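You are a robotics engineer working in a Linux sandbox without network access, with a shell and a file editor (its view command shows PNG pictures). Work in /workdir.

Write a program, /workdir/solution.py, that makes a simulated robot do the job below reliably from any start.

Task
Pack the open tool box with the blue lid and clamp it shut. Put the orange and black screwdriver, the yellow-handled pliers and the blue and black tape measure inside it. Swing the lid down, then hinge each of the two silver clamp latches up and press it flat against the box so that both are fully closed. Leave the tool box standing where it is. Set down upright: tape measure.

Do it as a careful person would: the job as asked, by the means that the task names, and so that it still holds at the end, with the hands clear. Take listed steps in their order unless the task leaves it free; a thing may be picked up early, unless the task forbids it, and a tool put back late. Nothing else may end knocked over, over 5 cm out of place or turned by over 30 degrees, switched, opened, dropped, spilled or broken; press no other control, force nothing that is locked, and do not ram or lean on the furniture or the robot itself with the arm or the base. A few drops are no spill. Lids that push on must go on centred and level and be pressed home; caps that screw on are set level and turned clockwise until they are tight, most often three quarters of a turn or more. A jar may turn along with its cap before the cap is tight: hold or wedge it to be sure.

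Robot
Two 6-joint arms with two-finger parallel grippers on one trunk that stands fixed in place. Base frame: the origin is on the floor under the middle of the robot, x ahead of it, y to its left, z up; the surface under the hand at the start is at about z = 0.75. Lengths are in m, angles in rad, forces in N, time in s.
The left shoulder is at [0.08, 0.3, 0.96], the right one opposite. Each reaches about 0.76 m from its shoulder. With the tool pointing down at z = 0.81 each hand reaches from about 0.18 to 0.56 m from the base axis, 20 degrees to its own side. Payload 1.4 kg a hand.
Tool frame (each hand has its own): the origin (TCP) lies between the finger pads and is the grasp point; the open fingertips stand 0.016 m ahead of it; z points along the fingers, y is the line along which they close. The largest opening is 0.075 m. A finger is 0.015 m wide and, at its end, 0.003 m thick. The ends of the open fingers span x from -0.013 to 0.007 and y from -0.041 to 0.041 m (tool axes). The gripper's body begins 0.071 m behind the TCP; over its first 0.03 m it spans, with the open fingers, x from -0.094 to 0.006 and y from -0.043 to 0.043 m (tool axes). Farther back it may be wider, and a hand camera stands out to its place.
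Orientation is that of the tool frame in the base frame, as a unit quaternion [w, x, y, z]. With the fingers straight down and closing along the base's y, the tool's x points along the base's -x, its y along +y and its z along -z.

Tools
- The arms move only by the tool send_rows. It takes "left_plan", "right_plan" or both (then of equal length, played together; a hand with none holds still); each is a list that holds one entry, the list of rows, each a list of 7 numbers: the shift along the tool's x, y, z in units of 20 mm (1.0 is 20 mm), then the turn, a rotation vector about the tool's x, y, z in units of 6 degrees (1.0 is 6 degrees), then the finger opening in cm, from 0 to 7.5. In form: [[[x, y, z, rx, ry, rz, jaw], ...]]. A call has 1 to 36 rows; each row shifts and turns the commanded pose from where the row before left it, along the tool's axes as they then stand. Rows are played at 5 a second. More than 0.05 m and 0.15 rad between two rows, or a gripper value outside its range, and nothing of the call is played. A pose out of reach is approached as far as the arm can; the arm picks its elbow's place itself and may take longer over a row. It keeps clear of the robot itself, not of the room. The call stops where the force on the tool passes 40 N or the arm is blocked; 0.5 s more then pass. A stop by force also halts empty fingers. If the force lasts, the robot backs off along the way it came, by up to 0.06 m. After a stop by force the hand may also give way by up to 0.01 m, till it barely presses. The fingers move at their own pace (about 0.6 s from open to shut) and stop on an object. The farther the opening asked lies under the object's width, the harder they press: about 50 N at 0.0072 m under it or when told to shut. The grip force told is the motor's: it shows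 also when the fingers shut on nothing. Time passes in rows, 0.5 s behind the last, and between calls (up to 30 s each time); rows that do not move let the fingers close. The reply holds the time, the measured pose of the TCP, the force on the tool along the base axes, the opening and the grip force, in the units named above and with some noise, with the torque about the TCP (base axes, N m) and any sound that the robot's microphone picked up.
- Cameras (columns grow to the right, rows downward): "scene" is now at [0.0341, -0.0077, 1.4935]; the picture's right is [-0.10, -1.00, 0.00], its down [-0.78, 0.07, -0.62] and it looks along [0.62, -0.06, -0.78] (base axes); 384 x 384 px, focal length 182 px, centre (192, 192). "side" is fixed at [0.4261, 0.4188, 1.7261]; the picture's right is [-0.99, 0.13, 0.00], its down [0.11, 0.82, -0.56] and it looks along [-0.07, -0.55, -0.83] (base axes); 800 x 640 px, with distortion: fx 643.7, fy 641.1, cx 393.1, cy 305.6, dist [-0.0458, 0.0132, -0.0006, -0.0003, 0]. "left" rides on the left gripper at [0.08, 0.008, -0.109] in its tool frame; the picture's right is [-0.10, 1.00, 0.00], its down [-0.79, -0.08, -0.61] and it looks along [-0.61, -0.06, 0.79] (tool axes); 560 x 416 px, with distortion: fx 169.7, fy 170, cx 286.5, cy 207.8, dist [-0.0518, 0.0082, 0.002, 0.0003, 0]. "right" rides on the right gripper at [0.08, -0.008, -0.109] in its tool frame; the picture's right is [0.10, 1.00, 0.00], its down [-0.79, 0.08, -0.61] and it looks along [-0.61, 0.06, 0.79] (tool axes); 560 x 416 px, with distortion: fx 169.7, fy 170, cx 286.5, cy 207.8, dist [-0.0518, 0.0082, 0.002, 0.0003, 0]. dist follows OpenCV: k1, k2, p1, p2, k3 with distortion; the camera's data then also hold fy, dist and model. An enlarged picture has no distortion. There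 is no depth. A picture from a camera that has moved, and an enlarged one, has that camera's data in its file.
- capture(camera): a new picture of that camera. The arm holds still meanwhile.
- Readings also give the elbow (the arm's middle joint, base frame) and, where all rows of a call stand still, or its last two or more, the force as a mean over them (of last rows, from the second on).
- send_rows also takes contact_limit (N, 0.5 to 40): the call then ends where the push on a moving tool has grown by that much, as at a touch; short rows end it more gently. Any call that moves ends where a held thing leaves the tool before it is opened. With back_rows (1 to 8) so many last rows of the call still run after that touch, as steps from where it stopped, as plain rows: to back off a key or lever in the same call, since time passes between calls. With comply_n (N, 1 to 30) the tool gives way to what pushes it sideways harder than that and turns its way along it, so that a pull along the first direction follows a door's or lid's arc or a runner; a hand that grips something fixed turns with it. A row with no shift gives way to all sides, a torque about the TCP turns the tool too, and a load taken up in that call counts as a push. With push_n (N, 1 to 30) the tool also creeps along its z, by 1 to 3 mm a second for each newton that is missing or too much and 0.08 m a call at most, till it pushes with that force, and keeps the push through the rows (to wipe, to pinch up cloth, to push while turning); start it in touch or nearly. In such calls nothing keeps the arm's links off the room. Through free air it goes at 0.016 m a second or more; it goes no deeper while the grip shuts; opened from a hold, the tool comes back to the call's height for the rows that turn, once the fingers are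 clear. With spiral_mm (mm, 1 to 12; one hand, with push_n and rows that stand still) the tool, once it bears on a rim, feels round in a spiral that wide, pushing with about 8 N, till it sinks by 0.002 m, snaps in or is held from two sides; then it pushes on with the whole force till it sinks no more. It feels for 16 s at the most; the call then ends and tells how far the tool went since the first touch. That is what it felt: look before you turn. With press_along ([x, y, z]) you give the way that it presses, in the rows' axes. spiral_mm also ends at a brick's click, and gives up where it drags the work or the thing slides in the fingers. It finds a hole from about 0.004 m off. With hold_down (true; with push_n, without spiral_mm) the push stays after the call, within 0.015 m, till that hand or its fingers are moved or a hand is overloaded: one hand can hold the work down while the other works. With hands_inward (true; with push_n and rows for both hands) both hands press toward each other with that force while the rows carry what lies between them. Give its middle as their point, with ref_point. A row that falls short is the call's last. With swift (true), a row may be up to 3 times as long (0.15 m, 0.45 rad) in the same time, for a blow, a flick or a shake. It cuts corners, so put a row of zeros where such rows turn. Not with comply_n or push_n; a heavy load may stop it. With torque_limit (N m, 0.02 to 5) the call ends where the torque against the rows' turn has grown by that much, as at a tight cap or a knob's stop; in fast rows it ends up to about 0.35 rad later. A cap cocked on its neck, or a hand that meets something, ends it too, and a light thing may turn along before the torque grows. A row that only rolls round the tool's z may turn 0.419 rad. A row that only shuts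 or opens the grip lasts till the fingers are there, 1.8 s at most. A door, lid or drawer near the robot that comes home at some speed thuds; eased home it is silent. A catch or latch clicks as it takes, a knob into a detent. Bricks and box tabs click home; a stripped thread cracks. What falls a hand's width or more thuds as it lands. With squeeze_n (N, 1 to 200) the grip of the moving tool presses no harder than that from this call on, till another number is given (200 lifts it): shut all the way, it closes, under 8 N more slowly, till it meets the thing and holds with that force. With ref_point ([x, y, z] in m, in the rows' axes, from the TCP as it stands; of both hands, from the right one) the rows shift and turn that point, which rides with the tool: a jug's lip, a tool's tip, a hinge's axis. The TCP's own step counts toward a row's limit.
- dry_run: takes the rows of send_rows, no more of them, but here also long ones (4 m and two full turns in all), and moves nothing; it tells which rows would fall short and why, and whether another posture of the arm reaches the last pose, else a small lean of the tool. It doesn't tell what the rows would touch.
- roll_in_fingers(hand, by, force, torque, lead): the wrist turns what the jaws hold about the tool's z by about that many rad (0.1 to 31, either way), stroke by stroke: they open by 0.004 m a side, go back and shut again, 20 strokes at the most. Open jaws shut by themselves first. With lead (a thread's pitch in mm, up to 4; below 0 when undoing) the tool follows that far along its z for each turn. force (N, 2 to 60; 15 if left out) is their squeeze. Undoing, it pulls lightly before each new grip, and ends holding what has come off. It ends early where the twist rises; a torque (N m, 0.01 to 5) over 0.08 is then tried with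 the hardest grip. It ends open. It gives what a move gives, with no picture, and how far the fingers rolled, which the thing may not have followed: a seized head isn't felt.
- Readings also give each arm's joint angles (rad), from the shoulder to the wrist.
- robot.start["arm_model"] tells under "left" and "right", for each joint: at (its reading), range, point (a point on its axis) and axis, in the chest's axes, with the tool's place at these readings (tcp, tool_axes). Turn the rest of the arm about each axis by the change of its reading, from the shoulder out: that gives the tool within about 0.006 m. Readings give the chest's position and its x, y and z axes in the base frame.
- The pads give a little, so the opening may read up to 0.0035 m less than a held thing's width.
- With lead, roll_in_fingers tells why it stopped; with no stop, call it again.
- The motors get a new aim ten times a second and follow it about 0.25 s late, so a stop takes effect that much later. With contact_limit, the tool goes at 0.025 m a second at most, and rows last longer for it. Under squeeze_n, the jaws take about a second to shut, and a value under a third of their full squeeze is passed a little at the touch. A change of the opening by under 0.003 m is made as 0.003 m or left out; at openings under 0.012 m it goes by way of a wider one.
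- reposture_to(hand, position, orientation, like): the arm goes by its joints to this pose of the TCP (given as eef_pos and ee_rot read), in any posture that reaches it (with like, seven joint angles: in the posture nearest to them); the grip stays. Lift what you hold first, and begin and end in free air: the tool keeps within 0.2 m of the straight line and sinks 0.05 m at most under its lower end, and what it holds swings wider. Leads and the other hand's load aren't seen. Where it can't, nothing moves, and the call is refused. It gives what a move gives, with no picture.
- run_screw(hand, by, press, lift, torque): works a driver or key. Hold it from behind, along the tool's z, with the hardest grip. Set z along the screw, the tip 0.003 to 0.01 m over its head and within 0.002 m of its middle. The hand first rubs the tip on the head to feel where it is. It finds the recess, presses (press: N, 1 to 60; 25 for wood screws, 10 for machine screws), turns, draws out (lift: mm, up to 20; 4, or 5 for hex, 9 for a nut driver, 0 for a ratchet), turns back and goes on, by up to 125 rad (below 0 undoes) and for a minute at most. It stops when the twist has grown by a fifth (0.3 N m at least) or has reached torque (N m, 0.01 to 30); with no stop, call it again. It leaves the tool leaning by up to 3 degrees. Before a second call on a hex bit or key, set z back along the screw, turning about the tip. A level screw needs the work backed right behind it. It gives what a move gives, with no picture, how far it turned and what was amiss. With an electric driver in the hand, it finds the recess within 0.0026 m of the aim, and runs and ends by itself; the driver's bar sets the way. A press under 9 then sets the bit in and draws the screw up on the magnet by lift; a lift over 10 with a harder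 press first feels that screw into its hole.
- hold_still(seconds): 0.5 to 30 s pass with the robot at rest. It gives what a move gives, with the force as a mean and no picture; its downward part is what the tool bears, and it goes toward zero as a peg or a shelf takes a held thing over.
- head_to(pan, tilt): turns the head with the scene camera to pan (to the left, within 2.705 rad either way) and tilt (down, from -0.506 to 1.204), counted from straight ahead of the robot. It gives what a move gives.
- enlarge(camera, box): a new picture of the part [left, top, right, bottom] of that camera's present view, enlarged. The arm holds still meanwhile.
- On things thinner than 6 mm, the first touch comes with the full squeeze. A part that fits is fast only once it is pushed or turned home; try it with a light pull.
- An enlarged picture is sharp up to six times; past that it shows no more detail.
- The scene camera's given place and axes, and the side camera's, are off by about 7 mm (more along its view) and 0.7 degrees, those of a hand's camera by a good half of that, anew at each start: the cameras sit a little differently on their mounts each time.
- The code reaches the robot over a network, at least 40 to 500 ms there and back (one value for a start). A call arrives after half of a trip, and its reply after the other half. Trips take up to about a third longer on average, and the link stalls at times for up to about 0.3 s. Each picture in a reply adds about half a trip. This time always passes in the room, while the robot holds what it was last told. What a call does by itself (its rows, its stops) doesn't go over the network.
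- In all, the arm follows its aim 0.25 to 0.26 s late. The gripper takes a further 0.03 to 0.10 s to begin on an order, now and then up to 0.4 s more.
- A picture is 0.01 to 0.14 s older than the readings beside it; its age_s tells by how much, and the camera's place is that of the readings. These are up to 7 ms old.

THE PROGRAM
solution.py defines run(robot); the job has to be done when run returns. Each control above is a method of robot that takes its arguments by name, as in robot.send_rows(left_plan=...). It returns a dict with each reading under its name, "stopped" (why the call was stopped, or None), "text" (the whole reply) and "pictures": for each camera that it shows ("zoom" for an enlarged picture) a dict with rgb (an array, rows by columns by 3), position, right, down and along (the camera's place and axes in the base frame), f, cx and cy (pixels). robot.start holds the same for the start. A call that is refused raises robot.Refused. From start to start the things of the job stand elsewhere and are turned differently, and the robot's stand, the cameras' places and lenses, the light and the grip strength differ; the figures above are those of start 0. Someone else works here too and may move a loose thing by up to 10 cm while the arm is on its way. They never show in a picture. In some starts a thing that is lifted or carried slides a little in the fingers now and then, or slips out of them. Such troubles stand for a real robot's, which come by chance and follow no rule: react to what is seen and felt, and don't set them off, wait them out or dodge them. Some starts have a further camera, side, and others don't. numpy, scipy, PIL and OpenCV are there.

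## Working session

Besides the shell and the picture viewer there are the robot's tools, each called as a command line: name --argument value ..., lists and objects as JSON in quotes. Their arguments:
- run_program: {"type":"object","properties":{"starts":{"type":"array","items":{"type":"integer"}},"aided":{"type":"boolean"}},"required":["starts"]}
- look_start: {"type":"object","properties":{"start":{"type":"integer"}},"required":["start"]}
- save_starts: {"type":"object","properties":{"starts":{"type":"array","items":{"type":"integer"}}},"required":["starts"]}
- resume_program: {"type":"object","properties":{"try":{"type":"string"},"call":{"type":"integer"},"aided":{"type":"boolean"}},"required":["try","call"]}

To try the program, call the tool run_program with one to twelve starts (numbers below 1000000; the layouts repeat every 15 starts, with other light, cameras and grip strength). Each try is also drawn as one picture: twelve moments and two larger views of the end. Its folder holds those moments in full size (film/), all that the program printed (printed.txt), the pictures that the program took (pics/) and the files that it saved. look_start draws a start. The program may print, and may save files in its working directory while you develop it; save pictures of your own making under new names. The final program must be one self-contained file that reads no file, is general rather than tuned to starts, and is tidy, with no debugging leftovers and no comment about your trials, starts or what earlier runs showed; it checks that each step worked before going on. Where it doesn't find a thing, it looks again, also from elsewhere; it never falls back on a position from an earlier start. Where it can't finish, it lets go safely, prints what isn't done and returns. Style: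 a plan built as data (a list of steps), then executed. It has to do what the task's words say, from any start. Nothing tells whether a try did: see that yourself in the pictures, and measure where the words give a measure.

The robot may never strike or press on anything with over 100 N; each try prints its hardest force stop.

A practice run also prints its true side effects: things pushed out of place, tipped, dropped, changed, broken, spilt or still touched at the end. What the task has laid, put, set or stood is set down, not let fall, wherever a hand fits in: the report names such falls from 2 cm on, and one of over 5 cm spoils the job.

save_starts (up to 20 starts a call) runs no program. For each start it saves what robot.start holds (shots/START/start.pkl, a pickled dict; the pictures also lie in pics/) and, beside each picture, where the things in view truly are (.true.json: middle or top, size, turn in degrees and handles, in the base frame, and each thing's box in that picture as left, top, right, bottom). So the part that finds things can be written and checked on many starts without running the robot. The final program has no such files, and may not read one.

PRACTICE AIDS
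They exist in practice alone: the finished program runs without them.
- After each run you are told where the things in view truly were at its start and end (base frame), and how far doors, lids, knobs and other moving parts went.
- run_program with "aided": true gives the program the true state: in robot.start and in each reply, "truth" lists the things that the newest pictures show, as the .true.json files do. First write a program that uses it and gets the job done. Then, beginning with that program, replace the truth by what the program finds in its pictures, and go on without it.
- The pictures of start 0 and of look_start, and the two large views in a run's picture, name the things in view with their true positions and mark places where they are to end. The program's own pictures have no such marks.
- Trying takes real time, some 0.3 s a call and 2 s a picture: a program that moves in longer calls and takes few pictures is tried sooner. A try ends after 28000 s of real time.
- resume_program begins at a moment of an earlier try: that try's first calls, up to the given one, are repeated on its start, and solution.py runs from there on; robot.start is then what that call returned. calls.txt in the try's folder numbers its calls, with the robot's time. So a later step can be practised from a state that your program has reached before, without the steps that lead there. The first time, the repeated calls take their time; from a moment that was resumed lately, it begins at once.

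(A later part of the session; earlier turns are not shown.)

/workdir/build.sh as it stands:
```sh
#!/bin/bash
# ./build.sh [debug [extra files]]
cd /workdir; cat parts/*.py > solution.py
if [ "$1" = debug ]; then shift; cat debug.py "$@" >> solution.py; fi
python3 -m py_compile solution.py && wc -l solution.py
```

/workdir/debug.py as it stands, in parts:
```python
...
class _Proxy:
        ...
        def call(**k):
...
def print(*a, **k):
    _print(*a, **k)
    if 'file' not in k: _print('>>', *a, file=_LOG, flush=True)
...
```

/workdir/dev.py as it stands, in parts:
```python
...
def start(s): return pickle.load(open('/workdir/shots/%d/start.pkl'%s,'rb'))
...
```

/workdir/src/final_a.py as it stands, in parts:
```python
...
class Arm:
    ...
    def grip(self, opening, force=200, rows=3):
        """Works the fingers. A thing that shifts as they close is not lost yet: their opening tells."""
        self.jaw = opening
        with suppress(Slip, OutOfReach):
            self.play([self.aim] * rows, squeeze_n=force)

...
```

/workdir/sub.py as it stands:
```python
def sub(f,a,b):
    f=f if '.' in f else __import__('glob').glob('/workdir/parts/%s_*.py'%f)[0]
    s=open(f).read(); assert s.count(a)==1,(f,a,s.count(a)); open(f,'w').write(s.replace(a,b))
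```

```bash
cd /workdir; cp src/final_a.py solution.py; ls runs/044*/pics | tail
```

```text
282_right.json
282_right.png
289_right.json
289_right.png
290_zoom.json
290_zoom.png
```

```bash
cd /workdir; cat > solution.py <<'E'
def run(robot):
    print('\n'.join(l for l in robot.start['text'].splitlines() if not l.startswith(('left_', 'chest', 'head')))[:1200])
E
```

```text
(no output)
```

resume_program --try "042_start1007" --call 248

```text
start 1007: the program ran to its end; ended at 576 s after 0 calls; force stops 1, the hardest at 40 N; side effects: tool box lid is still touched; tool box latch1 is still touched; picture: runs/045_start1007/film.png
truly, at the start (base frame, m): cross screwdriver middle [0.283, -0.071, 0.765], turned -135.0 degrees; tool box top [0.587, -0.092, 0.754], turned -45.0 degrees; pliers middle [0.56, 0.217, 0.758], turned -135.0 degrees; tape measure middle [0.424, 0.071, 0.783], turned -135.0 degrees; tool box lid middle [0.706, 0.028, 0.965], turned to 105.0 degrees (shut 0.0, open 105.0); left tool box latch middle [0.412, -0.108, 0.832], turned to 90.0 degrees (shut 0.0, open 90.0); right tool box latch middle [0.571, -0.267, 0.832], turned to 90.0 degrees (shut 0.0, open 90.0); test lamp switch middle [0.464, -0.479, 0.779], turned to 7.0 degrees (shut -7.0, open 7.0); violet test lamp middle [0.495, -0.475, 0.792], turned 97.0 degrees; tool box middle [0.584, -0.095, 0.811], turned -45.0 degrees; tracker power switch middle [0.386, -0.598, 0.8], turned to -7.0 degrees (shut -7.0, open 7.0); violet test lamp cord middle [0.216, -0.544, 0.756]; log key middle [0.35, -0.633, 0.798], slid to -0.0 (shut 0.0, open 0.005); calibration key middle [0.315, -0.668, 0.798], slid to -0.0 (shut 0.0, open 0.005); record key middle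 [0.279, -0.704, 0.798], slid to -0.0 (shut 0.0, open 0.005)
truly, at the end (base frame, m): tool box lid middle [0.585, -0.092, 0.915], turned to -0.0 degrees (shut 0.0, open 105.0); left tool box latch middle [0.428, -0.091, 0.871], turned to -0.0 degrees (shut 0.0, open 90.0); right tool box latch middle [0.57, -0.265, 0.832], turned to 90.0 degrees (shut 0.0, open 90.0); tool box middle [0.584, -0.094, 0.811], turned -45.0 degrees; test lamp switch middle [0.464, -0.479, 0.779], turned to 7.0 degrees (shut -7.0, open 7.0); violet test lamp middle [0.495, -0.475, 0.792], turned 97.0 degrees
truly, parts that move: tool box lid turns from 0 (shut) to 105 (open) degrees: 105 at the start, -0 to 105 on the way, -0 at the end; left tool box latch turns from 0 (shut) to 90 (open) degrees: 90 at the start, -0 to 90 on the way, -0 at the end; right tool box latch turns from 0 (shut) to 90 (open) degrees: 90 at the start, 90 to 90 on the way, 90 at the end; test lamp switch turns from -7 (shut) to 7 (open) degrees: 7 at the start, 7 to 7 on the way, 7 at the end; tracker power switch turns from -7 (shut) to 7 (open) degrees: -7 at the start, -7 to -7 on the way, -7 at the end; log key slides from 0 (shut) to 5 (open) mm: -0 at the start, -0 to -0 on the way, -0 at the end; calibration key slides from 0 (shut) to 5 (open) mm: -0 at the start, -0 to -0 on the way, -0 at the end; record key slides from 0 (shut) to 5 (open) mm: -0 at the start, -0 to -0 on the way, -0 at the end
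clock: 576.1
right_eef_pos: [0.4211, -0.084, 0.9345]
right_ee_rot: [0.206, 0.35, 0.796, 0.448]
right_ft_force: [0.1, -0.1, 0.0]
right_mean force: [-2.36, -3.01, 1.1]
right_moment: [0.41, -0.38, -0.11]
right_opening: 0.0589
right_grasp_force: 29.6
right_joint angles: [0.302, 0.084, 0.0, 2.424, -0.356, 1.211, 1.328]
right_elbow: [0.1001, -0.287, 1.2229]
right joints allow a turn about the tool's z of: [0.698, -3.491]
heard: click
stops so far: 1, the hardest at 40 N
stopped in row 2 (right hand): the force on the tool passed its limit at 40 N (the readings are from after the stop); the commanded pose is now the measured one
```

```bash
cd /workdir; cp src/final_a.py solution.py
```

```text
(no output)
```

```bash
cd /workdir; python3 - <<'E'
from sub import sub
sub('80','''                arm.grip(0, force=force, rows=5)
                if arm.opening < 0.05:''','''                try:
                    arm.grip(0, force=force, rows=5)
                except Trouble:
                    # The jolt of a latch that snaps home may stop the call.
                    if 'click' not in arm.text:
                        raise
                if arm.opening < 0.05:''')
E
./build.sh debug; cat brief.sh
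```

```text
1854 solution.py
#!/bin/bash
for d in "$@"; do echo "## $d"; grep -h "PLAN\|>> \|thud\|END" $d/log.txt | sed -E 's/ z \[.*\] y \[[^]]*\]//; s/^\[([0-9]+) [0-9]+s\]/\1/; s/PLAN //; s/While trying to //; s/ +/ /g' | cut -c1-150; done
```

run_program --starts '[2013,2014,2015,2016,2017,2018,2019,2020,2021,2022,2023,2024]' --aided true

```text
start 2013: the program ran to its end; ended at 638 s after 327 calls; force stops 0; side effects: none; picture: runs/046_start2013/film.png
truly, at the start (base frame, m): cross screwdriver middle [0.318, -0.035, 0.765], turned -135.0 degrees; tool box top [0.622, -0.057, 0.754], turned -45.0 degrees; pliers middle [0.595, 0.252, 0.758], turned -135.0 degrees; tape measure middle [0.459, 0.107, 0.783], turned -135.0 degrees; tool box lid middle [0.742, 0.063, 0.965], turned to 105.0 degrees (shut 0.0, open 105.0); left tool box latch middle [0.448, -0.073, 0.832], turned to 90.0 degrees (shut 0.0, open 90.0); right tool box latch middle [0.606, -0.231, 0.832], turned to 90.0 degrees (shut 0.0, open 90.0); test lamp switch middle [0.499, -0.444, 0.779], turned to 7.0 degrees (shut -7.0, open 7.0); violet test lamp middle [0.531, -0.44, 0.792], turned 97.0 degrees; tracker power switch middle [0.421, -0.562, 0.8], turned to -7.0 degrees (shut -7.0, open 7.0); violet test lamp cord middle [0.251, -0.509, 0.756]; log key middle [0.385, -0.598, 0.798], slid to -0.0 (shut 0.0, open 0.005); tool box middle [0.619, -0.06, 0.811], turned -45.0 degrees; calibration key middle [0.35, -0.633, 0.798], slid to -0.0 (shut 0.0, open 0.005); blue marker box middle [0.633, -0.661, 0.784], turned -147.0 degrees
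truly, at the end (base frame, m): cross screwdriver middle [0.665, -0.026, 0.769], turned -53.0 degrees; tool box top [0.62, -0.057, 0.754], turned -46.0 degrees; pliers middle [0.618, -0.063, 0.762], turned -42.0 degrees; tape measure middle [0.517, 0.025, 0.787], turned 137.0 degrees; tool box lid middle [0.618, -0.059, 0.915], turned to -0.0 degrees (shut 0.0, open 105.0); left tool box latch middle [0.46, -0.057, 0.871], turned to 0.0 degrees (shut 0.0, open 90.0); right tool box latch middle [0.616, -0.217, 0.871], turned to 0.0 degrees (shut 0.0, open 90.0); test lamp switch middle [0.499, -0.444, 0.779], turned to 7.0 degrees (shut -7.0, open 7.0); tracker power switch middle [0.421, -0.562, 0.8], turned to -7.0 degrees (shut -7.0, open 7.0); violet test lamp middle [0.531, -0.44, 0.792], turned 97.0 degrees; log key middle [0.385, -0.598, 0.798], slid to -0.0 (shut 0.0, open 0.005); violet test lamp cord middle [0.251, -0.509, 0.756]; calibration key middle [0.35, -0.633, 0.798], slid to -0.0 (shut 0.0, open 0.005); record key middle [0.315, -0.668, 0.798], slid to -0.0 (shut 0.0, open 0.005); violet test lamp plug middle [0.056, -0.636, 0.825], turned 135.0 degrees; marker tracker cord middle [0.195, -0.697, 0.762]
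truly, parts that move: tool box lid turns from 0 (shut) to 105 (open) degrees: 105 at the start, -0 to 105 on the way, -0 at the end; left tool box latch turns from 0 (shut) to 90 (open) degrees: 90 at the start, -0 to 90 on the way, 0 at the end; right tool box latch turns from 0 (shut) to 90 (open) degrees: 90 at the start, -0 to 90 on the way, 0 at the end; test lamp switch turns from -7 (shut) to 7 (open) degrees: 7 at the start, 7 to 7 on the way, 7 at the end; tracker power switch turns from -7 (shut) to 7 (open) degrees: -7 at the start, -7 to -7 on the way, -7 at the end; log key slides from 0 (shut) to 5 (open) mm: -0 at the start, -0 to -0 on the way, -0 at the end; calibration key slides from 0 (shut) to 5 (open) mm: -0 at the start, -0 to -0 on the way, -0 at the end; record key slides from 0 (shut) to 5 (open) mm: -0 at the start, -0 to -0 on the way, -0 at the end
While trying to put the pliers in the box: the hand does not find the pliers in the place expected.
The tool box is packed and clamped shut.

start 2014: the program ran to its end; ended at 681 s after 305 calls; force stops 0; side effects: none; picture: runs/046_start2014/film.png
truly, at the start (base frame, m): cross screwdriver middle [0.283, -0.071, 0.765], turned -135.0 degrees; tool box top [0.587, -0.092, 0.754], turned -45.0 degrees; pliers middle [0.56, 0.217, 0.758], turned -135.0 degrees; tape measure middle [0.424, 0.071, 0.783], turned -135.0 degrees; tool box lid middle [0.706, 0.028, 0.965], turned to 105.0 degrees (shut 0.0, open 105.0); left tool box latch middle [0.412, -0.108, 0.832], turned to 90.0 degrees (shut 0.0, open 90.0); right tool box latch middle [0.571, -0.267, 0.832], turned to 90.0 degrees (shut 0.0, open 90.0); test lamp switch middle [0.464, -0.479, 0.779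], turned to 7.0 degrees (shut -7.0, open 7.0); violet test lamp middle [0.495, -0.475, 0.792], turned 97.0 degrees; tool box middle [0.584, -0.095, 0.811], turned -45.0 degrees; tracker power switch middle [0.386, -0.598, 0.8], turned to -7.0 degrees (shut -7.0, open 7.0); violet test lamp cord middle [0.216, -0.544, 0.756]; log key middle [0.35, -0.633, 0.798], slid to -0.0 (shut 0.0, open 0.005); calibration key middle [0.315, -0.668, 0.798], slid to -0.0 (shut 0.0, open 0.005); record key middle [0.279, -0.704, 0.798], slid to -0.0 (shut 0.0, open 0.005)
truly, at the end (base frame, m): cross screwdriver middle [0.667, -0.087, 0.767], turned -53.0 degrees; tool box top [0.586, -0.092, 0.754], turned -45.0 degrees; pliers middle [0.59, -0.109, 0.762], turned -52.0 degrees; tape measure middle [0.487, -0.019, 0.787], turned -145.0 degrees; tool box lid middle [0.584, -0.094, 0.915], turned to -0.0 degrees (shut 0.0, open 105.0); left tool box latch middle [0.427, -0.093, 0.871], turned to 0.0 degrees (shut 0.0, open 90.0); right tool box latch middle [0.584, -0.252, 0.871], turned to 0.0 degrees (shut 0.0, open 90.0); test lamp switch middle [0.464, -0.479, 0.779], turned to 7.0 degrees (shut -7.0, open 7.0); violet test lamp middle [0.495, -0.475, 0.792], turned 97.0 degrees; tracker power switch middle [0.386, -0.598, 0.8], turned to -7.0 degrees (shut -7.0, open 7.0); violet test lamp cord middle [0.216, -0.544, 0.756]; log key middle [0.35, -0.633, 0.798], slid to -0.0 (shut 0.0, open 0.005); calibration key middle [0.315, -0.668, 0.798], slid to -0.0 (shut 0.0, open 0.005); record key middle [0.279, -0.704, 0.798], slid to -0.0 (shut 0.0, open 0.005); tool box middle [0.583, -0.095, 0.811], turned -45.0 degrees
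truly, parts that move: tool box lid turns from 0 (shut) to 105 (open) degrees: 105 at the start, -0 to 105 on the way, -0 at the end; left tool box latch turns from 0 (shut) to 90 (open) degrees: 90 at the start, -0 to 90 on the way, 0 at the end; right tool box latch turns from 0 (shut) to 90 (open) degrees: 90 at the start, -0 to 90 on the way, 0 at the end; test lamp switch turns from -7 (shut) to 7 (open) degrees: 7 at the start, 7 to 7 on the way, 7 at the end; tracker power switch turns from -7 (shut) to 7 (open) degrees: -7 at the start, -7 to -7 on the way, -7 at the end; log key slides from 0 (shut) to 5 (open) mm: -0 at the start, -0 to -0 on the way, -0 at the end; calibration key slides from 0 (shut) to 5 (open) mm: -0 at the start, -0 to -0 on the way, -0 at the end; record key slides from 0 (shut) to 5 (open) mm: -0 at the start, -0 to -0 on the way, -0 at the end
While trying to put the screwdriver in the box: the hand does not find the screwdriver in the place expected.
The tool box is packed and clamped shut.

start 2015: the program ran to its end; ended at 609 s after 316 calls; force stops 0; side effects: none; picture: runs/046_start2015/film.png
truly, at the start (base frame, m): cross screwdriver middle [0.318, -0.106, 0.765], turned -135.0 degrees; tool box top [0.622, -0.127, 0.754], turned -45.0 degrees; pliers middle [0.595, 0.182, 0.758], turned -135.0 degrees; tape measure middle [0.459, 0.036, 0.783], turned -135.0 degrees; tool box lid middle [0.742, -0.008, 0.965], turned to 105.0 degrees (shut 0.0, open 105.0); left tool box latch middle [0.448, -0.144, 0.832], turned to 90.0 degrees (shut 0.0, open 90.0); right tool box latch middle [0.606, -0.302, 0.832], turned to 90.0 degrees (shut 0.0, open 90.0); test lamp switch middle [0.499,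 -0.515, 0.779], turned to 7.0 degrees (shut -7.0, open 7.0); violet test lamp middle [0.531, -0.511, 0.792], turned 97.0 degrees; tool box middle [0.619, -0.13, 0.811], turned -45.0 degrees; violet test lamp cord middle [0.251, -0.58, 0.756]; tracker power switch middle [0.421, -0.633, 0.8], turned to -7.0 degrees (shut -7.0, open 7.0)
truly, at the end (base frame, m): cross screwdriver middle [0.666, -0.095, 0.769], turned 127.0 degrees; tool box top [0.623, -0.127, 0.754], turned -45.0 degrees; pliers middle [0.614, -0.133, 0.762], turned -57.0 degrees; tape measure middle [0.514, -0.064, 0.787], turned -138.0 degrees; tool box lid middle [0.62, -0.13, 0.915], turned to -0.0 degrees (shut 0.0, open 105.0); left tool box latch middle [0.463, -0.128, 0.871], turned to 0.0 degrees (shut 0.0, open 90.0); right tool box latch middle [0.62, -0.287, 0.871], turned to 0.0 degrees (shut 0.0, open 90.0); test lamp switch middle [0.499, -0.515, 0.779], turned to 7.0 degrees (shut -7.0, open 7.0); violet test lamp middle [0.531, -0.511, 0.792], turned 97.0 degrees; tracker power switch middle [0.421, -0.633, 0.8], turned to -7.0 degrees (shut -7.0, open 7.0); violet test lamp cord middle [0.251, -0.58, 0.756]; log key middle [0.385, -0.668, 0.798], slid to -0.0 (shut 0.0, open 0.005); calibration key middle [0.35, -0.704, 0.798], slid to -0.0 (shut 0.0, open 0.005); record key middle [0.315, -0.739, 0.798], slid to -0.0 (shut 0.0, open 0.005); tool box middle [0.619, -0.131, 0.811], turned -45.0 degrees
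truly, parts that move: tool box lid turns from 0 (shut) to 105 (open) degrees: 105 at the start, -0 to 105 on the way, -0 at the end; left tool box latch turns from 0 (shut) to 90 (open) degrees: 90 at the start, -0 to 90 on the way, 0 at the end; right tool box latch turns from 0 (shut) to 90 (open) degrees: 90 at the start, -0 to 90 on the way, 0 at the end; test lamp switch turns from -7 (shut) to 7 (open) degrees: 7 at the start, 7 to 7 on the way, 7 at the end; tracker power switch turns from -7 (shut) to 7 (open) degrees: -7 at the start, -7 to -7 on the way, -7 at the end; calibration key slides from 0 (shut) to 5 (open) mm: -0 at the start, -0 to -0 on the way, -0 at the end; record key slides from 0 (shut) to 5 (open) mm: -0 at the start, -0 to -0 on the way, -0 at the end; log key slides from 0 (shut) to 5 (open) mm: -0 at the start, -0 to -0 on the way, -0 at the end
While trying to put the screwdriver in the box: the hand does not find the screwdriver in the place expected.
The tool box is packed and clamped shut.

start 2016: the program ran to its end; ended at 594 s after 308 calls; force stops 0; side effects: none; picture: runs/046_start2016/film.png
truly, at the start (base frame, m): cross screwdriver middle [0.212, -0.141, 0.765], turned -135.0 degrees; tool box top [0.516, -0.163, 0.754], turned -45.0 degrees; pliers middle [0.489, 0.146, 0.758], turned -135.0 degrees; tape measure middle [0.353, 0.001, 0.783], turned -135.0 degrees; tool box lid middle [0.636, -0.043, 0.965], turned to 105.0 degrees (shut 0.0, open 105.0); left tool box latch middle [0.341, -0.179, 0.832], turned to 90.0 degrees (shut 0.0, open 90.0); right tool box latch middle [0.5, -0.337, 0.832], turned to 90.0 degrees (shut 0.0, open 90.0); tool box middle [0.513, -0.166, 0.811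], turned -45.0 degrees; violet test lamp middle [0.425, -0.546, 0.792], turned 97.0 degrees; test lamp switch middle [0.393, -0.55, 0.779], turned to 7.0 degrees (shut -7.0, open 7.0); tracker power switch middle [0.315, -0.668, 0.8], turned to -7.0 degrees (shut -7.0, open 7.0); violet test lamp cord middle [0.145, -0.615, 0.756]; log key middle [0.279, -0.704, 0.798], slid to -0.0 (shut 0.0, open 0.005)
truly, at the end (base frame, m): cross screwdriver middle [0.548, -0.117, 0.769], turned 130.0 degrees; tool box top [0.515, -0.162, 0.754], turned -46.0 degrees; pliers middle [0.518, -0.199, 0.762], turned 136.0 degrees; tape measure middle [0.416, -0.07, 0.787], turned 133.0 degrees; tool box lid middle [0.513, -0.164, 0.915], turned to -0.0 degrees (shut 0.0, open 105.0); left tool box latch middle [0.355, -0.162, 0.871], turned to 0.0 degrees (shut 0.0, open 90.0); right tool box latch middle [0.512, -0.322, 0.871], turned to 0.0 degrees (shut 0.0, open 90.0); test lamp switch middle [0.393, -0.55, 0.779], turned to 7.0 degrees (shut -7.0, open 7.0); violet test lamp middle [0.425, -0.546, 0.792], turned 97.0 degrees; tracker power switch middle [0.315, -0.668, 0.8], turned to -7.0 degrees (shut -7.0, open 7.0); tool box middle [0.512, -0.165, 0.811], turned -46.0 degrees; log key middle [0.279, -0.704, 0.798], slid to -0.0 (shut 0.0, open 0.005); violet test lamp cord middle [0.145, -0.615, 0.756]; calibration key middle [0.244, -0.739, 0.798], slid to -0.0 (shut 0.0, open 0.005)
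truly, parts that move: tool box lid turns from 0 (shut) to 105 (open) degrees: 105 at the start, -0 to 105 on the way, -0 at the end; left tool box latch turns from 0 (shut) to 90 (open) degrees: 90 at the start, -0 to 90 on the way, 0 at the end; right tool box latch turns from 0 (shut) to 90 (open) degrees: 90 at the start, -0 to 90 on the way, 0 at the end; test lamp switch turns from -7 (shut) to 7 (open) degrees: 7 at the start, 7 to 7 on the way, 7 at the end; tracker power switch turns from -7 (shut) to 7 (open) degrees: -7 at the start, -7 to -7 on the way, -7 at the end; log key slides from 0 (shut) to 5 (open) mm: -0 at the start, -0 to -0 on the way, -0 at the end; calibration key slides from 0 (shut) to 5 (open) mm: -0 at the start, -0 to -0 on the way, -0 at the end
The tool box is packed and clamped shut.

start 2017: the program ran to its end; ended at 600 s after 296 calls; force stops 0; side effects: none; picture: runs/046_start2017/film.png
truly, at the start (base frame, m): cross screwdriver middle [0.283, -0.071, 0.765], turned -135.0 degrees; tool box top [0.587, -0.092, 0.754], turned -45.0 degrees; pliers middle [0.56, 0.217, 0.758], turned -135.0 degrees; tape measure middle [0.424, 0.071, 0.783], turned -135.0 degrees; tool box lid middle [0.706, 0.028, 0.965], turned to 105.0 degrees (shut 0.0, open 105.0); left tool box latch middle [0.412, -0.108, 0.832], turned to 90.0 degrees (shut 0.0, open 90.0); right tool box latch middle [0.571, -0.267, 0.832], turned to 90.0 degrees (shut 0.0, open 90.0); test lamp switch middle [0.464, -0.479, 0.779], turned to 7.0 degrees (shut -7.0, open 7.0); violet test lamp middle [0.495, -0.475, 0.792], turned 97.0 degrees; tool box middle [0.584, -0.095, 0.811], turned -45.0 degrees; tracker power switch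 middle [0.386, -0.598, 0.8], turned to -7.0 degrees (shut -7.0, open 7.0); violet test lamp cord middle [0.216, -0.544, 0.756]; log key middle [0.35, -0.633, 0.798], slid to -0.0 (shut 0.0, open 0.005); calibration key middle [0.315, -0.668, 0.798], slid to -0.0 (shut 0.0, open 0.005); record key middle [0.279, -0.704, 0.798], slid to -0.0 (shut 0.0, open 0.005)
truly, at the end (base frame, m): cross screwdriver middle [0.66, -0.094, 0.769], turned 140.0 degrees; tool box top [0.586, -0.092, 0.754], turned -45.0 degrees; pliers middle [0.626, -0.125, 0.762], turned 133.0 degrees; tape measure middle [0.482, -0.021, 0.787], turned -151.0 degrees; tool box lid middle [0.584, -0.094, 0.915], turned to -0.0 degrees (shut 0.0, open 105.0); left tool box latch middle [0.426, -0.093, 0.871], turned to 0.0 degrees (shut 0.0, open 90.0); right tool box latch middle [0.583, -0.252, 0.871], turned to 0.0 degrees (shut 0.0, open 90.0); test lamp switch middle [0.464, -0.479, 0.779], turned to 7.0 degrees (shut -7.0, open 7.0); violet test lamp middle [0.495, -0.475, 0.792], turned 97.0 degrees; tracker power switch middle [0.386, -0.598, 0.8], turned to -7.0 degrees (shut -7.0, open 7.0); log key middle [0.35, -0.633, 0.798], slid to -0.0 (shut 0.0, open 0.005); violet test lamp cord middle [0.216, -0.544, 0.756]; calibration key middle [0.315, -0.668, 0.798], slid to -0.0 (shut 0.0, open 0.005); record key middle [0.279, -0.704, 0.798], slid to -0.0 (shut 0.0, open 0.005); tool box middle [0.582, -0.095, 0.811], turned -45.0 degrees; blue marker box middle [0.598, -0.697, 0.784], turned -147.0 degrees
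truly, parts that move: tool box lid turns from 0 (shut) to 105 (open) degrees: 105 at the start, -0 to 105 on the way, -0 at the end; left tool box latch turns from 0 (shut) to 90 (open) degrees: 90 at the start, -0 to 90 on the way, 0 at the end; right tool box latch turns from 0 (shut) to 90 (open) degrees: 90 at the start, -0 to 90 on the way, 0 at the end; test lamp switch turns from -7 (shut) to 7 (open) degrees: 7 at the start, 7 to 7 on the way, 7 at the end; tracker power switch turns from -7 (shut) to 7 (open) degrees: -7 at the start, -7 to -7 on the way, -7 at the end; log key slides from 0 (shut) to 5 (open) mm: -0 at the start, -0 to -0 on the way, -0 at the end; calibration key slides from 0 (shut) to 5 (open) mm: -0 at the start, -0 to -0 on the way, -0 at the end; record key slides from 0 (shut) to 5 (open) mm: -0 at the start, -0 to -0 on the way, -0 at the end
The tool box is packed and clamped shut.

start 2018: the program ran to its end; ended at 622 s after 306 calls; force stops 0; side effects: none; picture: runs/046_start2018/film.png
truly, at the start (base frame, m): cross screwdriver middle [0.283, -0.071, 0.765], turned -135.0 degrees; tool box top [0.587, -0.092, 0.754], turned -45.0 degrees; pliers middle [0.56, 0.217, 0.758], turned -135.0 degrees; tape measure middle [0.424, 0.071, 0.783], turned -135.0 degrees; tool box lid middle [0.706, 0.028, 0.965], turned to 105.0 degrees (shut 0.0, open 105.0); left tool box latch middle [0.412, -0.108, 0.832], turned to 90.0 degrees (shut 0.0, open 90.0); right tool box latch middle [0.571, -0.267, 0.832], turned to 90.0 degrees (shut 0.0, open 90.0); test lamp switch middle [0.464, -0.479, 0.779], turned to 7.0 degrees (shut -7.0, open 7.0); violet test lamp middle [0.495, -0.475, 0.792], turned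 97.0 degrees; tool box middle [0.584, -0.095, 0.811], turned -45.0 degrees; tracker power switch middle [0.386, -0.598, 0.8], turned to -7.0 degrees (shut -7.0, open 7.0); violet test lamp cord middle [0.216, -0.544, 0.756]
truly, at the end (base frame, m): cross screwdriver middle [0.662, -0.094, 0.769], turned 131.0 degrees; tool box top [0.587, -0.093, 0.754], turned -46.0 degrees; pliers middle [0.602, -0.121, 0.762], turned -55.0 degrees; tape measure middle [0.491, -0.025, 0.787], turned -153.0 degrees; tool box lid middle [0.585, -0.095, 0.915], turned to -0.0 degrees (shut 0.0, open 105.0); left tool box latch middle [0.427, -0.092, 0.871], turned to 0.0 degrees (shut 0.0, open 90.0); right tool box latch middle [0.583, -0.253, 0.871], turned to 0.0 degrees (shut 0.0, open 90.0); test lamp switch middle [0.464, -0.479, 0.779], turned to 7.0 degrees (shut -7.0, open 7.0); tracker power switch middle [0.386, -0.598, 0.8], turned to -7.0 degrees (shut -7.0, open 7.0); violet test lamp middle [0.495, -0.475, 0.792], turned 97.0 degrees; violet test lamp cord middle [0.216, -0.544, 0.756]; log key middle [0.35, -0.633, 0.798], slid to -0.0 (shut 0.0, open 0.005); calibration key middle [0.315, -0.668, 0.798], slid to -0.0 (shut 0.0, open 0.005); record key middle [0.279, -0.704, 0.798], slid to -0.0 (shut 0.0, open 0.005); tool box middle [0.583, -0.096, 0.811], turned -46.0 degrees; violet test lamp plug middle [0.021, -0.672, 0.825], turned 135.0 degrees
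truly, parts that move: tool box lid turns from 0 (shut) to 105 (open) degrees: 105 at the start, -0 to 105 on the way, -0 at the end; left tool box latch turns from 0 (shut) to 90 (open) degrees: 90 at the start, -0 to 90 on the way, 0 at the end; right tool box latch turns from 0 (shut) to 90 (open) degrees: 90 at the start, -0 to 90 on the way, 0 at the end; test lamp switch turns from -7 (shut) to 7 (open) degrees: 7 at the start, 7 to 7 on the way, 7 at the end; tracker power switch turns from -7 (shut) to 7 (open) degrees: -7 at the start, -7 to -7 on the way, -7 at the end; log key slides from 0 (shut) to 5 (open) mm: -0 at the start, -0 to -0 on the way, -0 at the end; calibration key slides from 0 (shut) to 5 (open) mm: -0 at the start, -0 to -0 on the way, -0 at the end; record key slides from 0 (shut) to 5 (open) mm: -0 at the start, -0 to -0 on the way, -0 at the end
The tool box is packed and clamped shut.

start 2019: the program ran to its end; ended at 680 s after 325 calls; force stops 0; side effects: none; picture: runs/046_start2019/film.png
truly, at the start (base frame, m): cross screwdriver middle [0.283, -0.071, 0.765], turned -135.0 degrees; tool box top [0.587, -0.092, 0.754], turned -45.0 degrees; pliers middle [0.56, 0.217, 0.758], turned -135.0 degrees; tape measure middle [0.424, 0.071, 0.783], turned -135.0 degrees; tool box lid middle [0.706, 0.028, 0.965], turned to 105.0 degrees (shut 0.0, open 105.0); left tool box latch middle [0.412, -0.108, 0.832], turned to 90.0 degrees (shut 0.0, open 90.0); right tool box latch middle [0.571, -0.267, 0.832], turned to 90.0 degrees (shut 0.0, open 90.0); test lamp switch middle [0.464, -0.479, 0.779], turned to 7.0 degrees (shut -7.0, open 7.0); violet test lamp middle [0.495, -0.475, 0.792], turned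 97.0 degrees; tool box middle [0.584, -0.095, 0.811], turned -45.0 degrees; tracker power switch middle [0.386, -0.598, 0.8], turned to -7.0 degrees (shut -7.0, open 7.0); violet test lamp cord middle [0.216, -0.544, 0.756]; calibration key middle [0.315, -0.668, 0.798], slid to -0.0 (shut 0.0, open 0.005); record key middle [0.279, -0.704, 0.798], slid to -0.0 (shut 0.0, open 0.005)
truly, at the end (base frame, m): cross screwdriver middle [0.649, -0.088, 0.769], turned 141.0 degrees; tool box top [0.585, -0.092, 0.754], turned -45.0 degrees; pliers middle [0.598, -0.095, 0.762], turned 126.0 degrees; tape measure middle [0.488, -0.018, 0.787], turned -152.0 degrees; tool box lid middle [0.583, -0.094, 0.915], turned to -0.0 degrees (shut 0.0, open 105.0); left tool box latch middle [0.425, -0.092, 0.871], turned to 0.0 degrees (shut 0.0, open 90.0); right tool box latch middle [0.582, -0.252, 0.871], turned to 0.0 degrees (shut 0.0, open 90.0); test lamp switch middle [0.464, -0.479, 0.779], turned to 7.0 degrees (shut -7.0, open 7.0); violet test lamp middle [0.495, -0.475, 0.792], turned 97.0 degrees; tracker power switch middle [0.386, -0.598, 0.8], turned to -7.0 degrees (shut -7.0, open 7.0); log key middle [0.35, -0.633, 0.798], slid to -0.0 (shut 0.0, open 0.005); violet test lamp cord middle [0.216, -0.544, 0.756]; calibration key middle [0.315, -0.668, 0.798], slid to -0.0 (shut 0.0, open 0.005); record key middle [0.279, -0.704, 0.798], slid to -0.0 (shut 0.0, open 0.005); tool box middle [0.581, -0.095, 0.811], turned -45.0 degrees; blue marker box middle [0.598, -0.697, 0.784], turned -147.0 degrees
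truly, parts that move: tool box lid turns from 0 (shut) to 105 (open) degrees: 105 at the start, -0 to 105 on the way, -0 at the end; left tool box latch turns from 0 (shut) to 90 (open) degrees: 90 at the start, -0 to 90 on the way, 0 at the end; right tool box latch turns from 0 (shut) to 90 (open) degrees: 90 at the start, -0 to 90 on the way, 0 at the end; test lamp switch turns from -7 (shut) to 7 (open) degrees: 7 at the start, 7 to 7 on the way, 7 at the end; tracker power switch turns from -7 (shut) to 7 (open) degrees: -7 at the start, -7 to -7 on the way, -7 at the end; calibration key slides from 0 (shut) to 5 (open) mm: -0 at the start, -0 to -0 on the way, -0 at the end; record key slides from 0 (shut) to 5 (open) mm: -0 at the start, -0 to -0 on the way, -0 at the end; mailer box lid turns from 0 (shut) to 125 (open) degrees: -0 at the start, -0 to -0 on the way, -0 at the end
While trying to put the pliers in the box: the right hand lost what it held.
The tool box is packed and clamped shut.

start 2020: the program ran to its end; ended at 691 s after 310 calls; force stops 0; side effects: none; picture: runs/046_start2020/film.png
truly, at the start (base frame, m): cross screwdriver middle [0.283, -0.071, 0.765], turned -135.0 degrees; tool box top [0.587, -0.092, 0.754], turned -45.0 degrees; pliers middle [0.56, 0.217, 0.758], turned -135.0 degrees; tape measure middle [0.424, 0.071, 0.783], turned -135.0 degrees; tool box lid middle [0.706, 0.028, 0.965], turned to 105.0 degrees (shut 0.0, open 105.0); left tool box latch middle [0.412, -0.108, 0.832], turned to 90.0 degrees (shut 0.0, open 90.0); right tool box latch middle [0.571, -0.267, 0.832], turned to 90.0 degrees (shut 0.0, open 90.0); test lamp switch middle [0.464, -0.479, 0.779], turned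 to 7.0 degrees (shut -7.0, open 7.0); violet test lamp middle [0.495, -0.475, 0.792], turned 97.0 degrees; tool box middle [0.584, -0.095, 0.811], turned -45.0 degrees; tracker power switch middle [0.386, -0.598, 0.8], turned to -7.0 degrees (shut -7.0, open 7.0); violet test lamp cord middle [0.216, -0.544, 0.756]; calibration key middle [0.315, -0.668, 0.798], slid to -0.0 (shut 0.0, open 0.005); record key middle [0.279, -0.704, 0.798], slid to -0.0 (shut 0.0, open 0.005)
truly, at the end (base frame, m): cross screwdriver middle [0.657, -0.1, 0.769], turned 139.0 degrees; pliers middle [0.62, -0.129, 0.762], turned 123.0 degrees; tape measure middle [0.486, -0.008, 0.787], turned 136.0 degrees; tool box lid middle [0.581, -0.095, 0.915], turned to -0.0 degrees (shut 0.0, open 105.0); left tool box latch middle [0.423, -0.092, 0.871], turned to 0.0 degrees (shut 0.0, open 90.0); right tool box latch middle [0.58, -0.252, 0.871], turned to 0.0 degrees (shut 0.0, open 90.0); test lamp switch middle [0.464, -0.479, 0.779], turned to 7.0 degrees (shut -7.0, open 7.0); violet test lamp middle [0.495, -0.475, 0.792], turned 97.0 degrees; tracker power switch middle [0.386, -0.598, 0.8], turned to -7.0 degrees (shut -7.0, open 7.0); violet test lamp cord middle [0.216, -0.544, 0.756]; log key middle [0.35, -0.633, 0.798], slid to -0.0 (shut 0.0, open 0.005); calibration key middle [0.315, -0.668, 0.798], slid to -0.0 (shut 0.0, open 0.005); record key middle [0.279, -0.704, 0.798], slid to -0.0 (shut 0.0, open 0.005); tool box middle [0.58, -0.096, 0.811], turned -46.0 degrees; violet test lamp plug middle [0.021, -0.672, 0.825], turned 135.0 degrees
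truly, parts that move: tool box lid turns from 0 (shut) to 105 (open) degrees: 105 at the start, -0 to 105 on the way, -0 at the end; left tool box latch turns from 0 (shut) to 90 (open) degrees: 90 at the start, -0 to 90 on the way, 0 at the end; right tool box latch turns from 0 (shut) to 90 (open) degrees: 90 at the start, -0 to 90 on the way, 0 at the end; test lamp switch turns from -7 (shut) to 7 (open) degrees: 7 at the start, 7 to 7 on the way, 7 at the end; tracker power switch turns from -7 (shut) to 7 (open) degrees: -7 at the start, -7 to -7 on the way, -7 at the end; calibration key slides from 0 (shut) to 5 (open) mm: -0 at the start, -0 to -0 on the way, -0 at the end; record key slides from 0 (shut) to 5 (open) mm: -0 at the start, -0 to -0 on the way, -0 at the end; log key slides from 0 (shut) to 5 (open) mm: -0 at the start, -0 to -0 on the way, -0 at the end
The tool box is packed and clamped shut.

start 2021: the program ran to its end; ended at 645 s after 318 calls; force stops 0; side effects: none; picture: runs/046_start2021/film.png
truly, at the start (base frame, m): cross screwdriver middle [0.283, -0.071, 0.765], turned -135.0 degrees; tool box top [0.587, -0.092, 0.754], turned -45.0 degrees; pliers middle [0.56, 0.217, 0.758], turned -135.0 degrees; tape measure middle [0.424, 0.071, 0.783], turned -135.0 degrees; tool box lid middle [0.706, 0.028, 0.965], turned to 105.0 degrees (shut 0.0, open 105.0); left tool box latch middle [0.412, -0.108, 0.832], turned to 90.0 degrees (shut 0.0, open 90.0); right tool box latch middle [0.571, -0.267, 0.832], turned to 90.0 degrees (shut 0.0, open 90.0); test lamp switch middle [0.464, -0.479, 0.779], turned to 7.0 degrees (shut -7.0, open 7.0); violet test lamp middle [0.495, -0.475, 0.792], turned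 97.0 degrees; tool box middle [0.584, -0.095, 0.811], turned -45.0 degrees; tracker power switch middle [0.386, -0.598, 0.8], turned to -7.0 degrees (shut -7.0, open 7.0); violet test lamp cord middle [0.216, -0.544, 0.756]; calibration key middle [0.315, -0.668, 0.798], slid to -0.0 (shut 0.0, open 0.005); record key middle [0.279, -0.704, 0.798], slid to -0.0 (shut 0.0, open 0.005)
truly, at the end (base frame, m): cross screwdriver middle [0.66, -0.098, 0.769], turned 139.0 degrees; tool box top [0.588, -0.092, 0.754], turned -45.0 degrees; pliers middle [0.611, -0.109, 0.762], turned 126.0 degrees; tape measure middle [0.496, -0.014, 0.787], turned -139.0 degrees; tool box lid middle [0.586, -0.094, 0.915], turned to -0.0 degrees (shut 0.0, open 105.0); left tool box latch middle [0.428, -0.092, 0.871], turned to 0.0 degrees (shut 0.0, open 90.0); right tool box latch middle [0.585, -0.252, 0.871], turned to 0.0 degrees (shut 0.0, open 90.0); test lamp switch middle [0.464, -0.479, 0.779], turned to 7.0 degrees (shut -7.0, open 7.0); violet test lamp middle [0.495, -0.475, 0.792], turned 97.0 degrees; tracker power switch middle [0.386, -0.598, 0.8], turned to -7.0 degrees (shut -7.0, open 7.0); log key middle [0.35, -0.633, 0.798], slid to -0.0 (shut 0.0, open 0.005); violet test lamp cord middle [0.216, -0.544, 0.756]; calibration key middle [0.315, -0.668, 0.798], slid to -0.0 (shut 0.0, open 0.005); record key middle [0.279, -0.704, 0.798], slid to -0.0 (shut 0.0, open 0.005); tool box middle [0.585, -0.095, 0.811], turned -45.0 degrees
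truly, parts that move: tool box lid turns from 0 (shut) to 105 (open) degrees: 105 at the start, -0 to 105 on the way, -0 at the end; left tool box latch turns from 0 (shut) to 90 (open) degrees: 90 at the start, -0 to 90 on the way, 0 at the end; right tool box latch turns from 0 (shut) to 90 (open) degrees: 90 at the start, -0 to 90 on the way, 0 at the end; test lamp switch turns from -7 (shut) to 7 (open) degrees: 7 at the start, 7 to 7 on the way, 7 at the end; tracker power switch turns from -7 (shut) to 7 (open) degrees: -7 at the start, -7 to -7 on the way, -7 at the end; calibration key slides from 0 (shut) to 5 (open) mm: -0 at the start, -0 to -0 on the way, -0 at the end; record key slides from 0 (shut) to 5 (open) mm: -0 at the start, -0 to -0 on the way, -0 at the end; log key slides from 0 (shut) to 5 (open) mm: -0 at the start, -0 to -0 on the way, -0 at the end
The tool box is packed and clamped shut.

start 2022: the program ran to its end; ended at 600 s after 305 calls; force stops 0; side effects: none; picture: runs/046_start2022/film.png
truly, at the start (base frame, m): cross screwdriver middle [0.318, -0.035, 0.765], turned -135.0 degrees; tool box top [0.622, -0.057, 0.754], turned -45.0 degrees; pliers middle [0.595, 0.252, 0.758], turned -135.0 degrees; tape measure middle [0.459, 0.107, 0.783], turned -135.0 degrees; tool box lid middle [0.742, 0.063, 0.965], turned to 105.0 degrees (shut 0.0, open 105.0); left tool box latch middle [0.448, -0.073, 0.832], turned to 90.0 degrees (shut 0.0, open 90.0); right tool box latch middle [0.606, -0.231, 0.832], turned to 90.0 degrees (shut 0.0, open 90.0); test lamp switch middle [0.499, -0.444, 0.779], turned to 7.0 degrees (shut -7.0, open 7.0); violet test lamp middle [0.531, -0.44, 0.792], turned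 97.0 degrees; tracker power switch middle [0.421, -0.562, 0.8], turned to -7.0 degrees (shut -7.0, open 7.0); violet test lamp cord middle [0.251, -0.509, 0.756]; log key middle [0.385, -0.598, 0.798], slid to -0.0 (shut 0.0, open 0.005); calibration key middle [0.35, -0.633, 0.798], slid to -0.0 (shut 0.0, open 0.005); tool box middle [0.619, -0.06, 0.811], turned -45.0 degrees; record key middle [0.315, -0.668, 0.798], slid to -0.0 (shut 0.0, open 0.005); blue marker box middle [0.633, -0.661, 0.784], turned -147.0 degrees
truly, at the end (base frame, m): cross screwdriver middle [0.656, 0.015, 0.769], turned 131.0 degrees; tool box top [0.622, -0.056, 0.754], turned -46.0 degrees; pliers middle [0.617, -0.063, 0.762], turned 158.0 degrees; tape measure middle [0.538, 0.02, 0.787], turned 135.0 degrees; tool box lid middle [0.62, -0.058, 0.915], turned to -0.0 degrees (shut 0.0, open 105.0); left tool box latch middle [0.462, -0.055, 0.871], turned to 0.0 degrees (shut 0.0, open 90.0); right tool box latch middle [0.618, -0.216, 0.871], turned to 0.0 degrees (shut 0.0, open 90.0); test lamp switch middle [0.499, -0.444, 0.779], turned to 7.0 degrees (shut -7.0, open 7.0); tracker power switch middle [0.421, -0.562, 0.8], turned to -7.0 degrees (shut -7.0, open 7.0); violet test lamp cord middle [0.251, -0.509, 0.756]; log key middle [0.385, -0.598, 0.798], slid to -0.0 (shut 0.0, open 0.005); violet test lamp middle [0.531, -0.44, 0.792], turned 97.0 degrees; calibration key middle [0.35, -0.633, 0.798], slid to -0.0 (shut 0.0, open 0.005); record key middle [0.315, -0.668, 0.798], slid to -0.0 (shut 0.0, open 0.005); marker tracker cord middle [0.195, -0.697, 0.762]; marker tracker plug middle [0.138, -0.718, 0.825], turned 135.0 degrees
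truly, parts that move: tool box lid turns from 0 (shut) to 105 (open) degrees: 105 at the start, -0 to 105 on the way, -0 at the end; left tool box latch turns from 0 (shut) to 90 (open) degrees: 90 at the start, -0 to 90 on the way, 0 at the end; right tool box latch turns from 0 (shut) to 90 (open) degrees: 90 at the start, -0 to 90 on the way, 0 at the end; test lamp switch turns from -7 (shut) to 7 (open) degrees: 7 at the start, 7 to 7 on the way, 7 at the end; tracker power switch turns from -7 (shut) to 7 (open) degrees: -7 at the start, -7 to -7 on the way, -7 at the end; log key slides from 0 (shut) to 5 (open) mm: -0 at the start, -0 to -0 on the way, -0 at the end; calibration key slides from 0 (shut) to 5 (open) mm: -0 at the start, -0 to -0 on the way, -0 at the end; record key slides from 0 (shut) to 5 (open) mm: -0 at the start, -0 to -0 on the way, -0 at the end
While trying to put the pliers in the box: the left hand lost what it held.
The tool box is packed and clamped shut.

start 2023: the program ran to its end; ended at 635 s after 302 calls; force stops 0; side effects: none; picture: runs/046_start2023/film.png
truly, at the start (base frame, m): cross screwdriver middle [0.283, -0.071, 0.765], turned -135.0 degrees; tool box top [0.587, -0.092, 0.754], turned -45.0 degrees; pliers middle [0.56, 0.217, 0.758], turned -135.0 degrees; tape measure middle [0.424, 0.071, 0.783], turned -135.0 degrees; tool box lid middle [0.706, 0.028, 0.965], turned to 105.0 degrees (shut 0.0, open 105.0); left tool box latch middle [0.412, -0.108, 0.832], turned to 90.0 degrees (shut 0.0, open 90.0); right tool box latch middle [0.571, -0.267, 0.832], turned to 90.0 degrees (shut 0.0, open 90.0); test lamp switch middle [0.464, -0.479, 0.779], turned to 7.0 degrees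 (shut -7.0, open 7.0); violet test lamp middle [0.495, -0.475, 0.792], turned 97.0 degrees; tool box middle [0.584, -0.095, 0.811], turned -45.0 degrees; tracker power switch middle [0.386, -0.598, 0.8], turned to -7.0 degrees (shut -7.0, open 7.0); violet test lamp cord middle [0.216, -0.544, 0.756]
truly, at the end (base frame, m): cross screwdriver middle [0.655, -0.092, 0.769], turned -57.0 degrees; tool box top [0.586, -0.093, 0.754], turned -45.0 degrees; pliers middle [0.579, -0.105, 0.762], turned -47.0 degrees; tape measure middle [0.486, -0.012, 0.787], turned 137.0 degrees; tool box lid middle [0.584, -0.095, 0.915], turned to -0.0 degrees (shut 0.0, open 105.0); left tool box latch middle [0.426, -0.093, 0.871], turned to 0.0 degrees (shut 0.0, open 90.0); right tool box latch middle [0.583, -0.253, 0.871], turned to 0.0 degrees (shut 0.0, open 90.0); test lamp switch middle [0.464, -0.479, 0.779], turned to 7.0 degrees (shut -7.0, open 7.0); violet test lamp middle [0.495, -0.475, 0.792], turned 97.0 degrees; tracker power switch middle [0.386, -0.598, 0.8], turned to -7.0 degrees (shut -7.0, open 7.0); violet test lamp cord middle [0.216, -0.544, 0.756]; log key middle [0.35, -0.633, 0.798], slid to -0.0 (shut 0.0, open 0.005); calibration key middle [0.315, -0.668, 0.798], slid to -0.0 (shut 0.0, open 0.005); record key middle [0.279, -0.704, 0.798], slid to -0.0 (shut 0.0, open 0.005); tool box middle [0.583, -0.096, 0.811], turned -45.0 degrees
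truly, parts that move: tool box lid turns from 0 (shut) to 105 (open) degrees: 105 at the start, -0 to 105 on the way, -0 at the end; left tool box latch turns from 0 (shut) to 90 (open) degrees: 90 at the start, -0 to 90 on the way, 0 at the end; right tool box latch turns from 0 (shut) to 90 (open) degrees: 90 at the start, -0 to 90 on the way, 0 at the end; test lamp switch turns from -7 (shut) to 7 (open) degrees: 7 at the start, 7 to 7 on the way, 7 at the end; tracker power switch turns from -7 (shut) to 7 (open) degrees: -7 at the start, -7 to -7 on the way, -7 at the end; record key slides from 0 (shut) to 5 (open) mm: -0 at the start, -0 to -0 on the way, -0 at the end; log key slides from 0 (shut) to 5 (open) mm: -0 at the start, -0 to -0 on the way, -0 at the end; calibration key slides from 0 (shut) to 5 (open) mm: -0 at the start, -0 to -0 on the way, -0 at the end
While trying to put the screwdriver in the box: the hand does not find the screwdriver in the place expected.
The tool box is packed and clamped shut.

start 2024: the program ran to its end; ended at 644 s after 296 calls; force stops 0; side effects: none; picture: runs/046_start2024/film.png
truly, at the start (base frame, m): cross screwdriver middle [0.318, -0.035, 0.765], turned -135.0 degrees; tool box top [0.622, -0.057, 0.754], turned -45.0 degrees; pliers middle [0.595, 0.252, 0.758], turned -135.0 degrees; tape measure middle [0.459, 0.107, 0.783], turned -135.0 degrees; tool box lid middle [0.742, 0.063, 0.965], turned to 105.0 degrees (shut 0.0, open 105.0); left tool box latch middle [0.448, -0.073, 0.832], turned to 90.0 degrees (shut 0.0, open 90.0); right tool box latch middle [0.606, -0.231, 0.832], turned to 90.0 degrees (shut 0.0, open 90.0); test lamp switch middle [0.499, -0.444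, 0.779], turned to 7.0 degrees (shut -7.0, open 7.0); violet test lamp middle [0.531, -0.44, 0.792], turned 97.0 degrees; tracker power switch middle [0.421, -0.562, 0.8], turned to -7.0 degrees (shut -7.0, open 7.0); violet test lamp cord middle [0.251, -0.509, 0.756]; log key middle [0.385, -0.598, 0.798], slid to -0.0 (shut 0.0, open 0.005); calibration key middle [0.35, -0.633, 0.798], slid to -0.0 (shut 0.0, open 0.005); tool box middle [0.619, -0.06, 0.811], turned -45.0 degrees; blue marker box middle [0.633, -0.661, 0.784], turned -147.0 degrees
truly, at the end (base frame, m): cross screwdriver middle [0.676, -0.032, 0.769], turned 138.0 degrees; tool box top [0.62, -0.058, 0.754], turned -46.0 degrees; pliers middle [0.63, -0.065, 0.762], turned -30.0 degrees; tape measure middle [0.521, 0.013, 0.787], turned 135.0 degrees; tool box lid middle [0.618, -0.06, 0.915], turned to -0.0 degrees (shut 0.0, open 105.0); left tool box latch middle [0.46, -0.057, 0.871], turned to 0.0 degrees (shut 0.0, open 90.0); right tool box latch middle [0.616, -0.218, 0.871], turned to 0.0 degrees (shut 0.0, open 90.0); test lamp switch middle [0.499, -0.444, 0.779], turned to 7.0 degrees (shut -7.0, open 7.0); tracker power switch middle [0.421, -0.562, 0.8], turned to -7.0 degrees (shut -7.0, open 7.0); violet test lamp middle [0.531, -0.44, 0.792], turned 97.0 degrees; log key middle [0.385, -0.598, 0.798], slid to -0.0 (shut 0.0, open 0.005); violet test lamp cord middle [0.251, -0.509, 0.756]; calibration key middle [0.35, -0.633, 0.798], slid to -0.0 (shut 0.0, open 0.005); record key middle [0.315, -0.668, 0.798], slid to -0.0 (shut 0.0, open 0.005); violet test lamp plug middle [0.056, -0.636, 0.825], turned 135.0 degrees; marker tracker cord middle [0.195, -0.697, 0.762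]
truly, parts that move: tool box lid turns from 0 (shut) to 105 (open) degrees: 105 at the start, -0 to 105 on the way, -0 at the end; left tool box latch turns from 0 (shut) to 90 (open) degrees: 90 at the start, -0 to 90 on the way, 0 at the end; right tool box latch turns from 0 (shut) to 90 (open) degrees: 90 at the start, -0 to 90 on the way, 0 at the end; test lamp switch turns from -7 (shut) to 7 (open) degrees: 7 at the start, 7 to 7 on the way, 7 at the end; tracker power switch turns from -7 (shut) to 7 (open) degrees: -7 at the start, -7 to -7 on the way, -7 at the end; log key slides from 0 (shut) to 5 (open) mm: -0 at the start, -0 to -0 on the way, -0 at the end; calibration key slides from 0 (shut) to 5 (open) mm: -0 at the start, -0 to -0 on the way, -0 at the end; record key slides from 0 (shut) to 5 (open) mm: -0 at the start, -0 to -0 on the way, -0 at the end
The tool box is packed and clamped shut.
```

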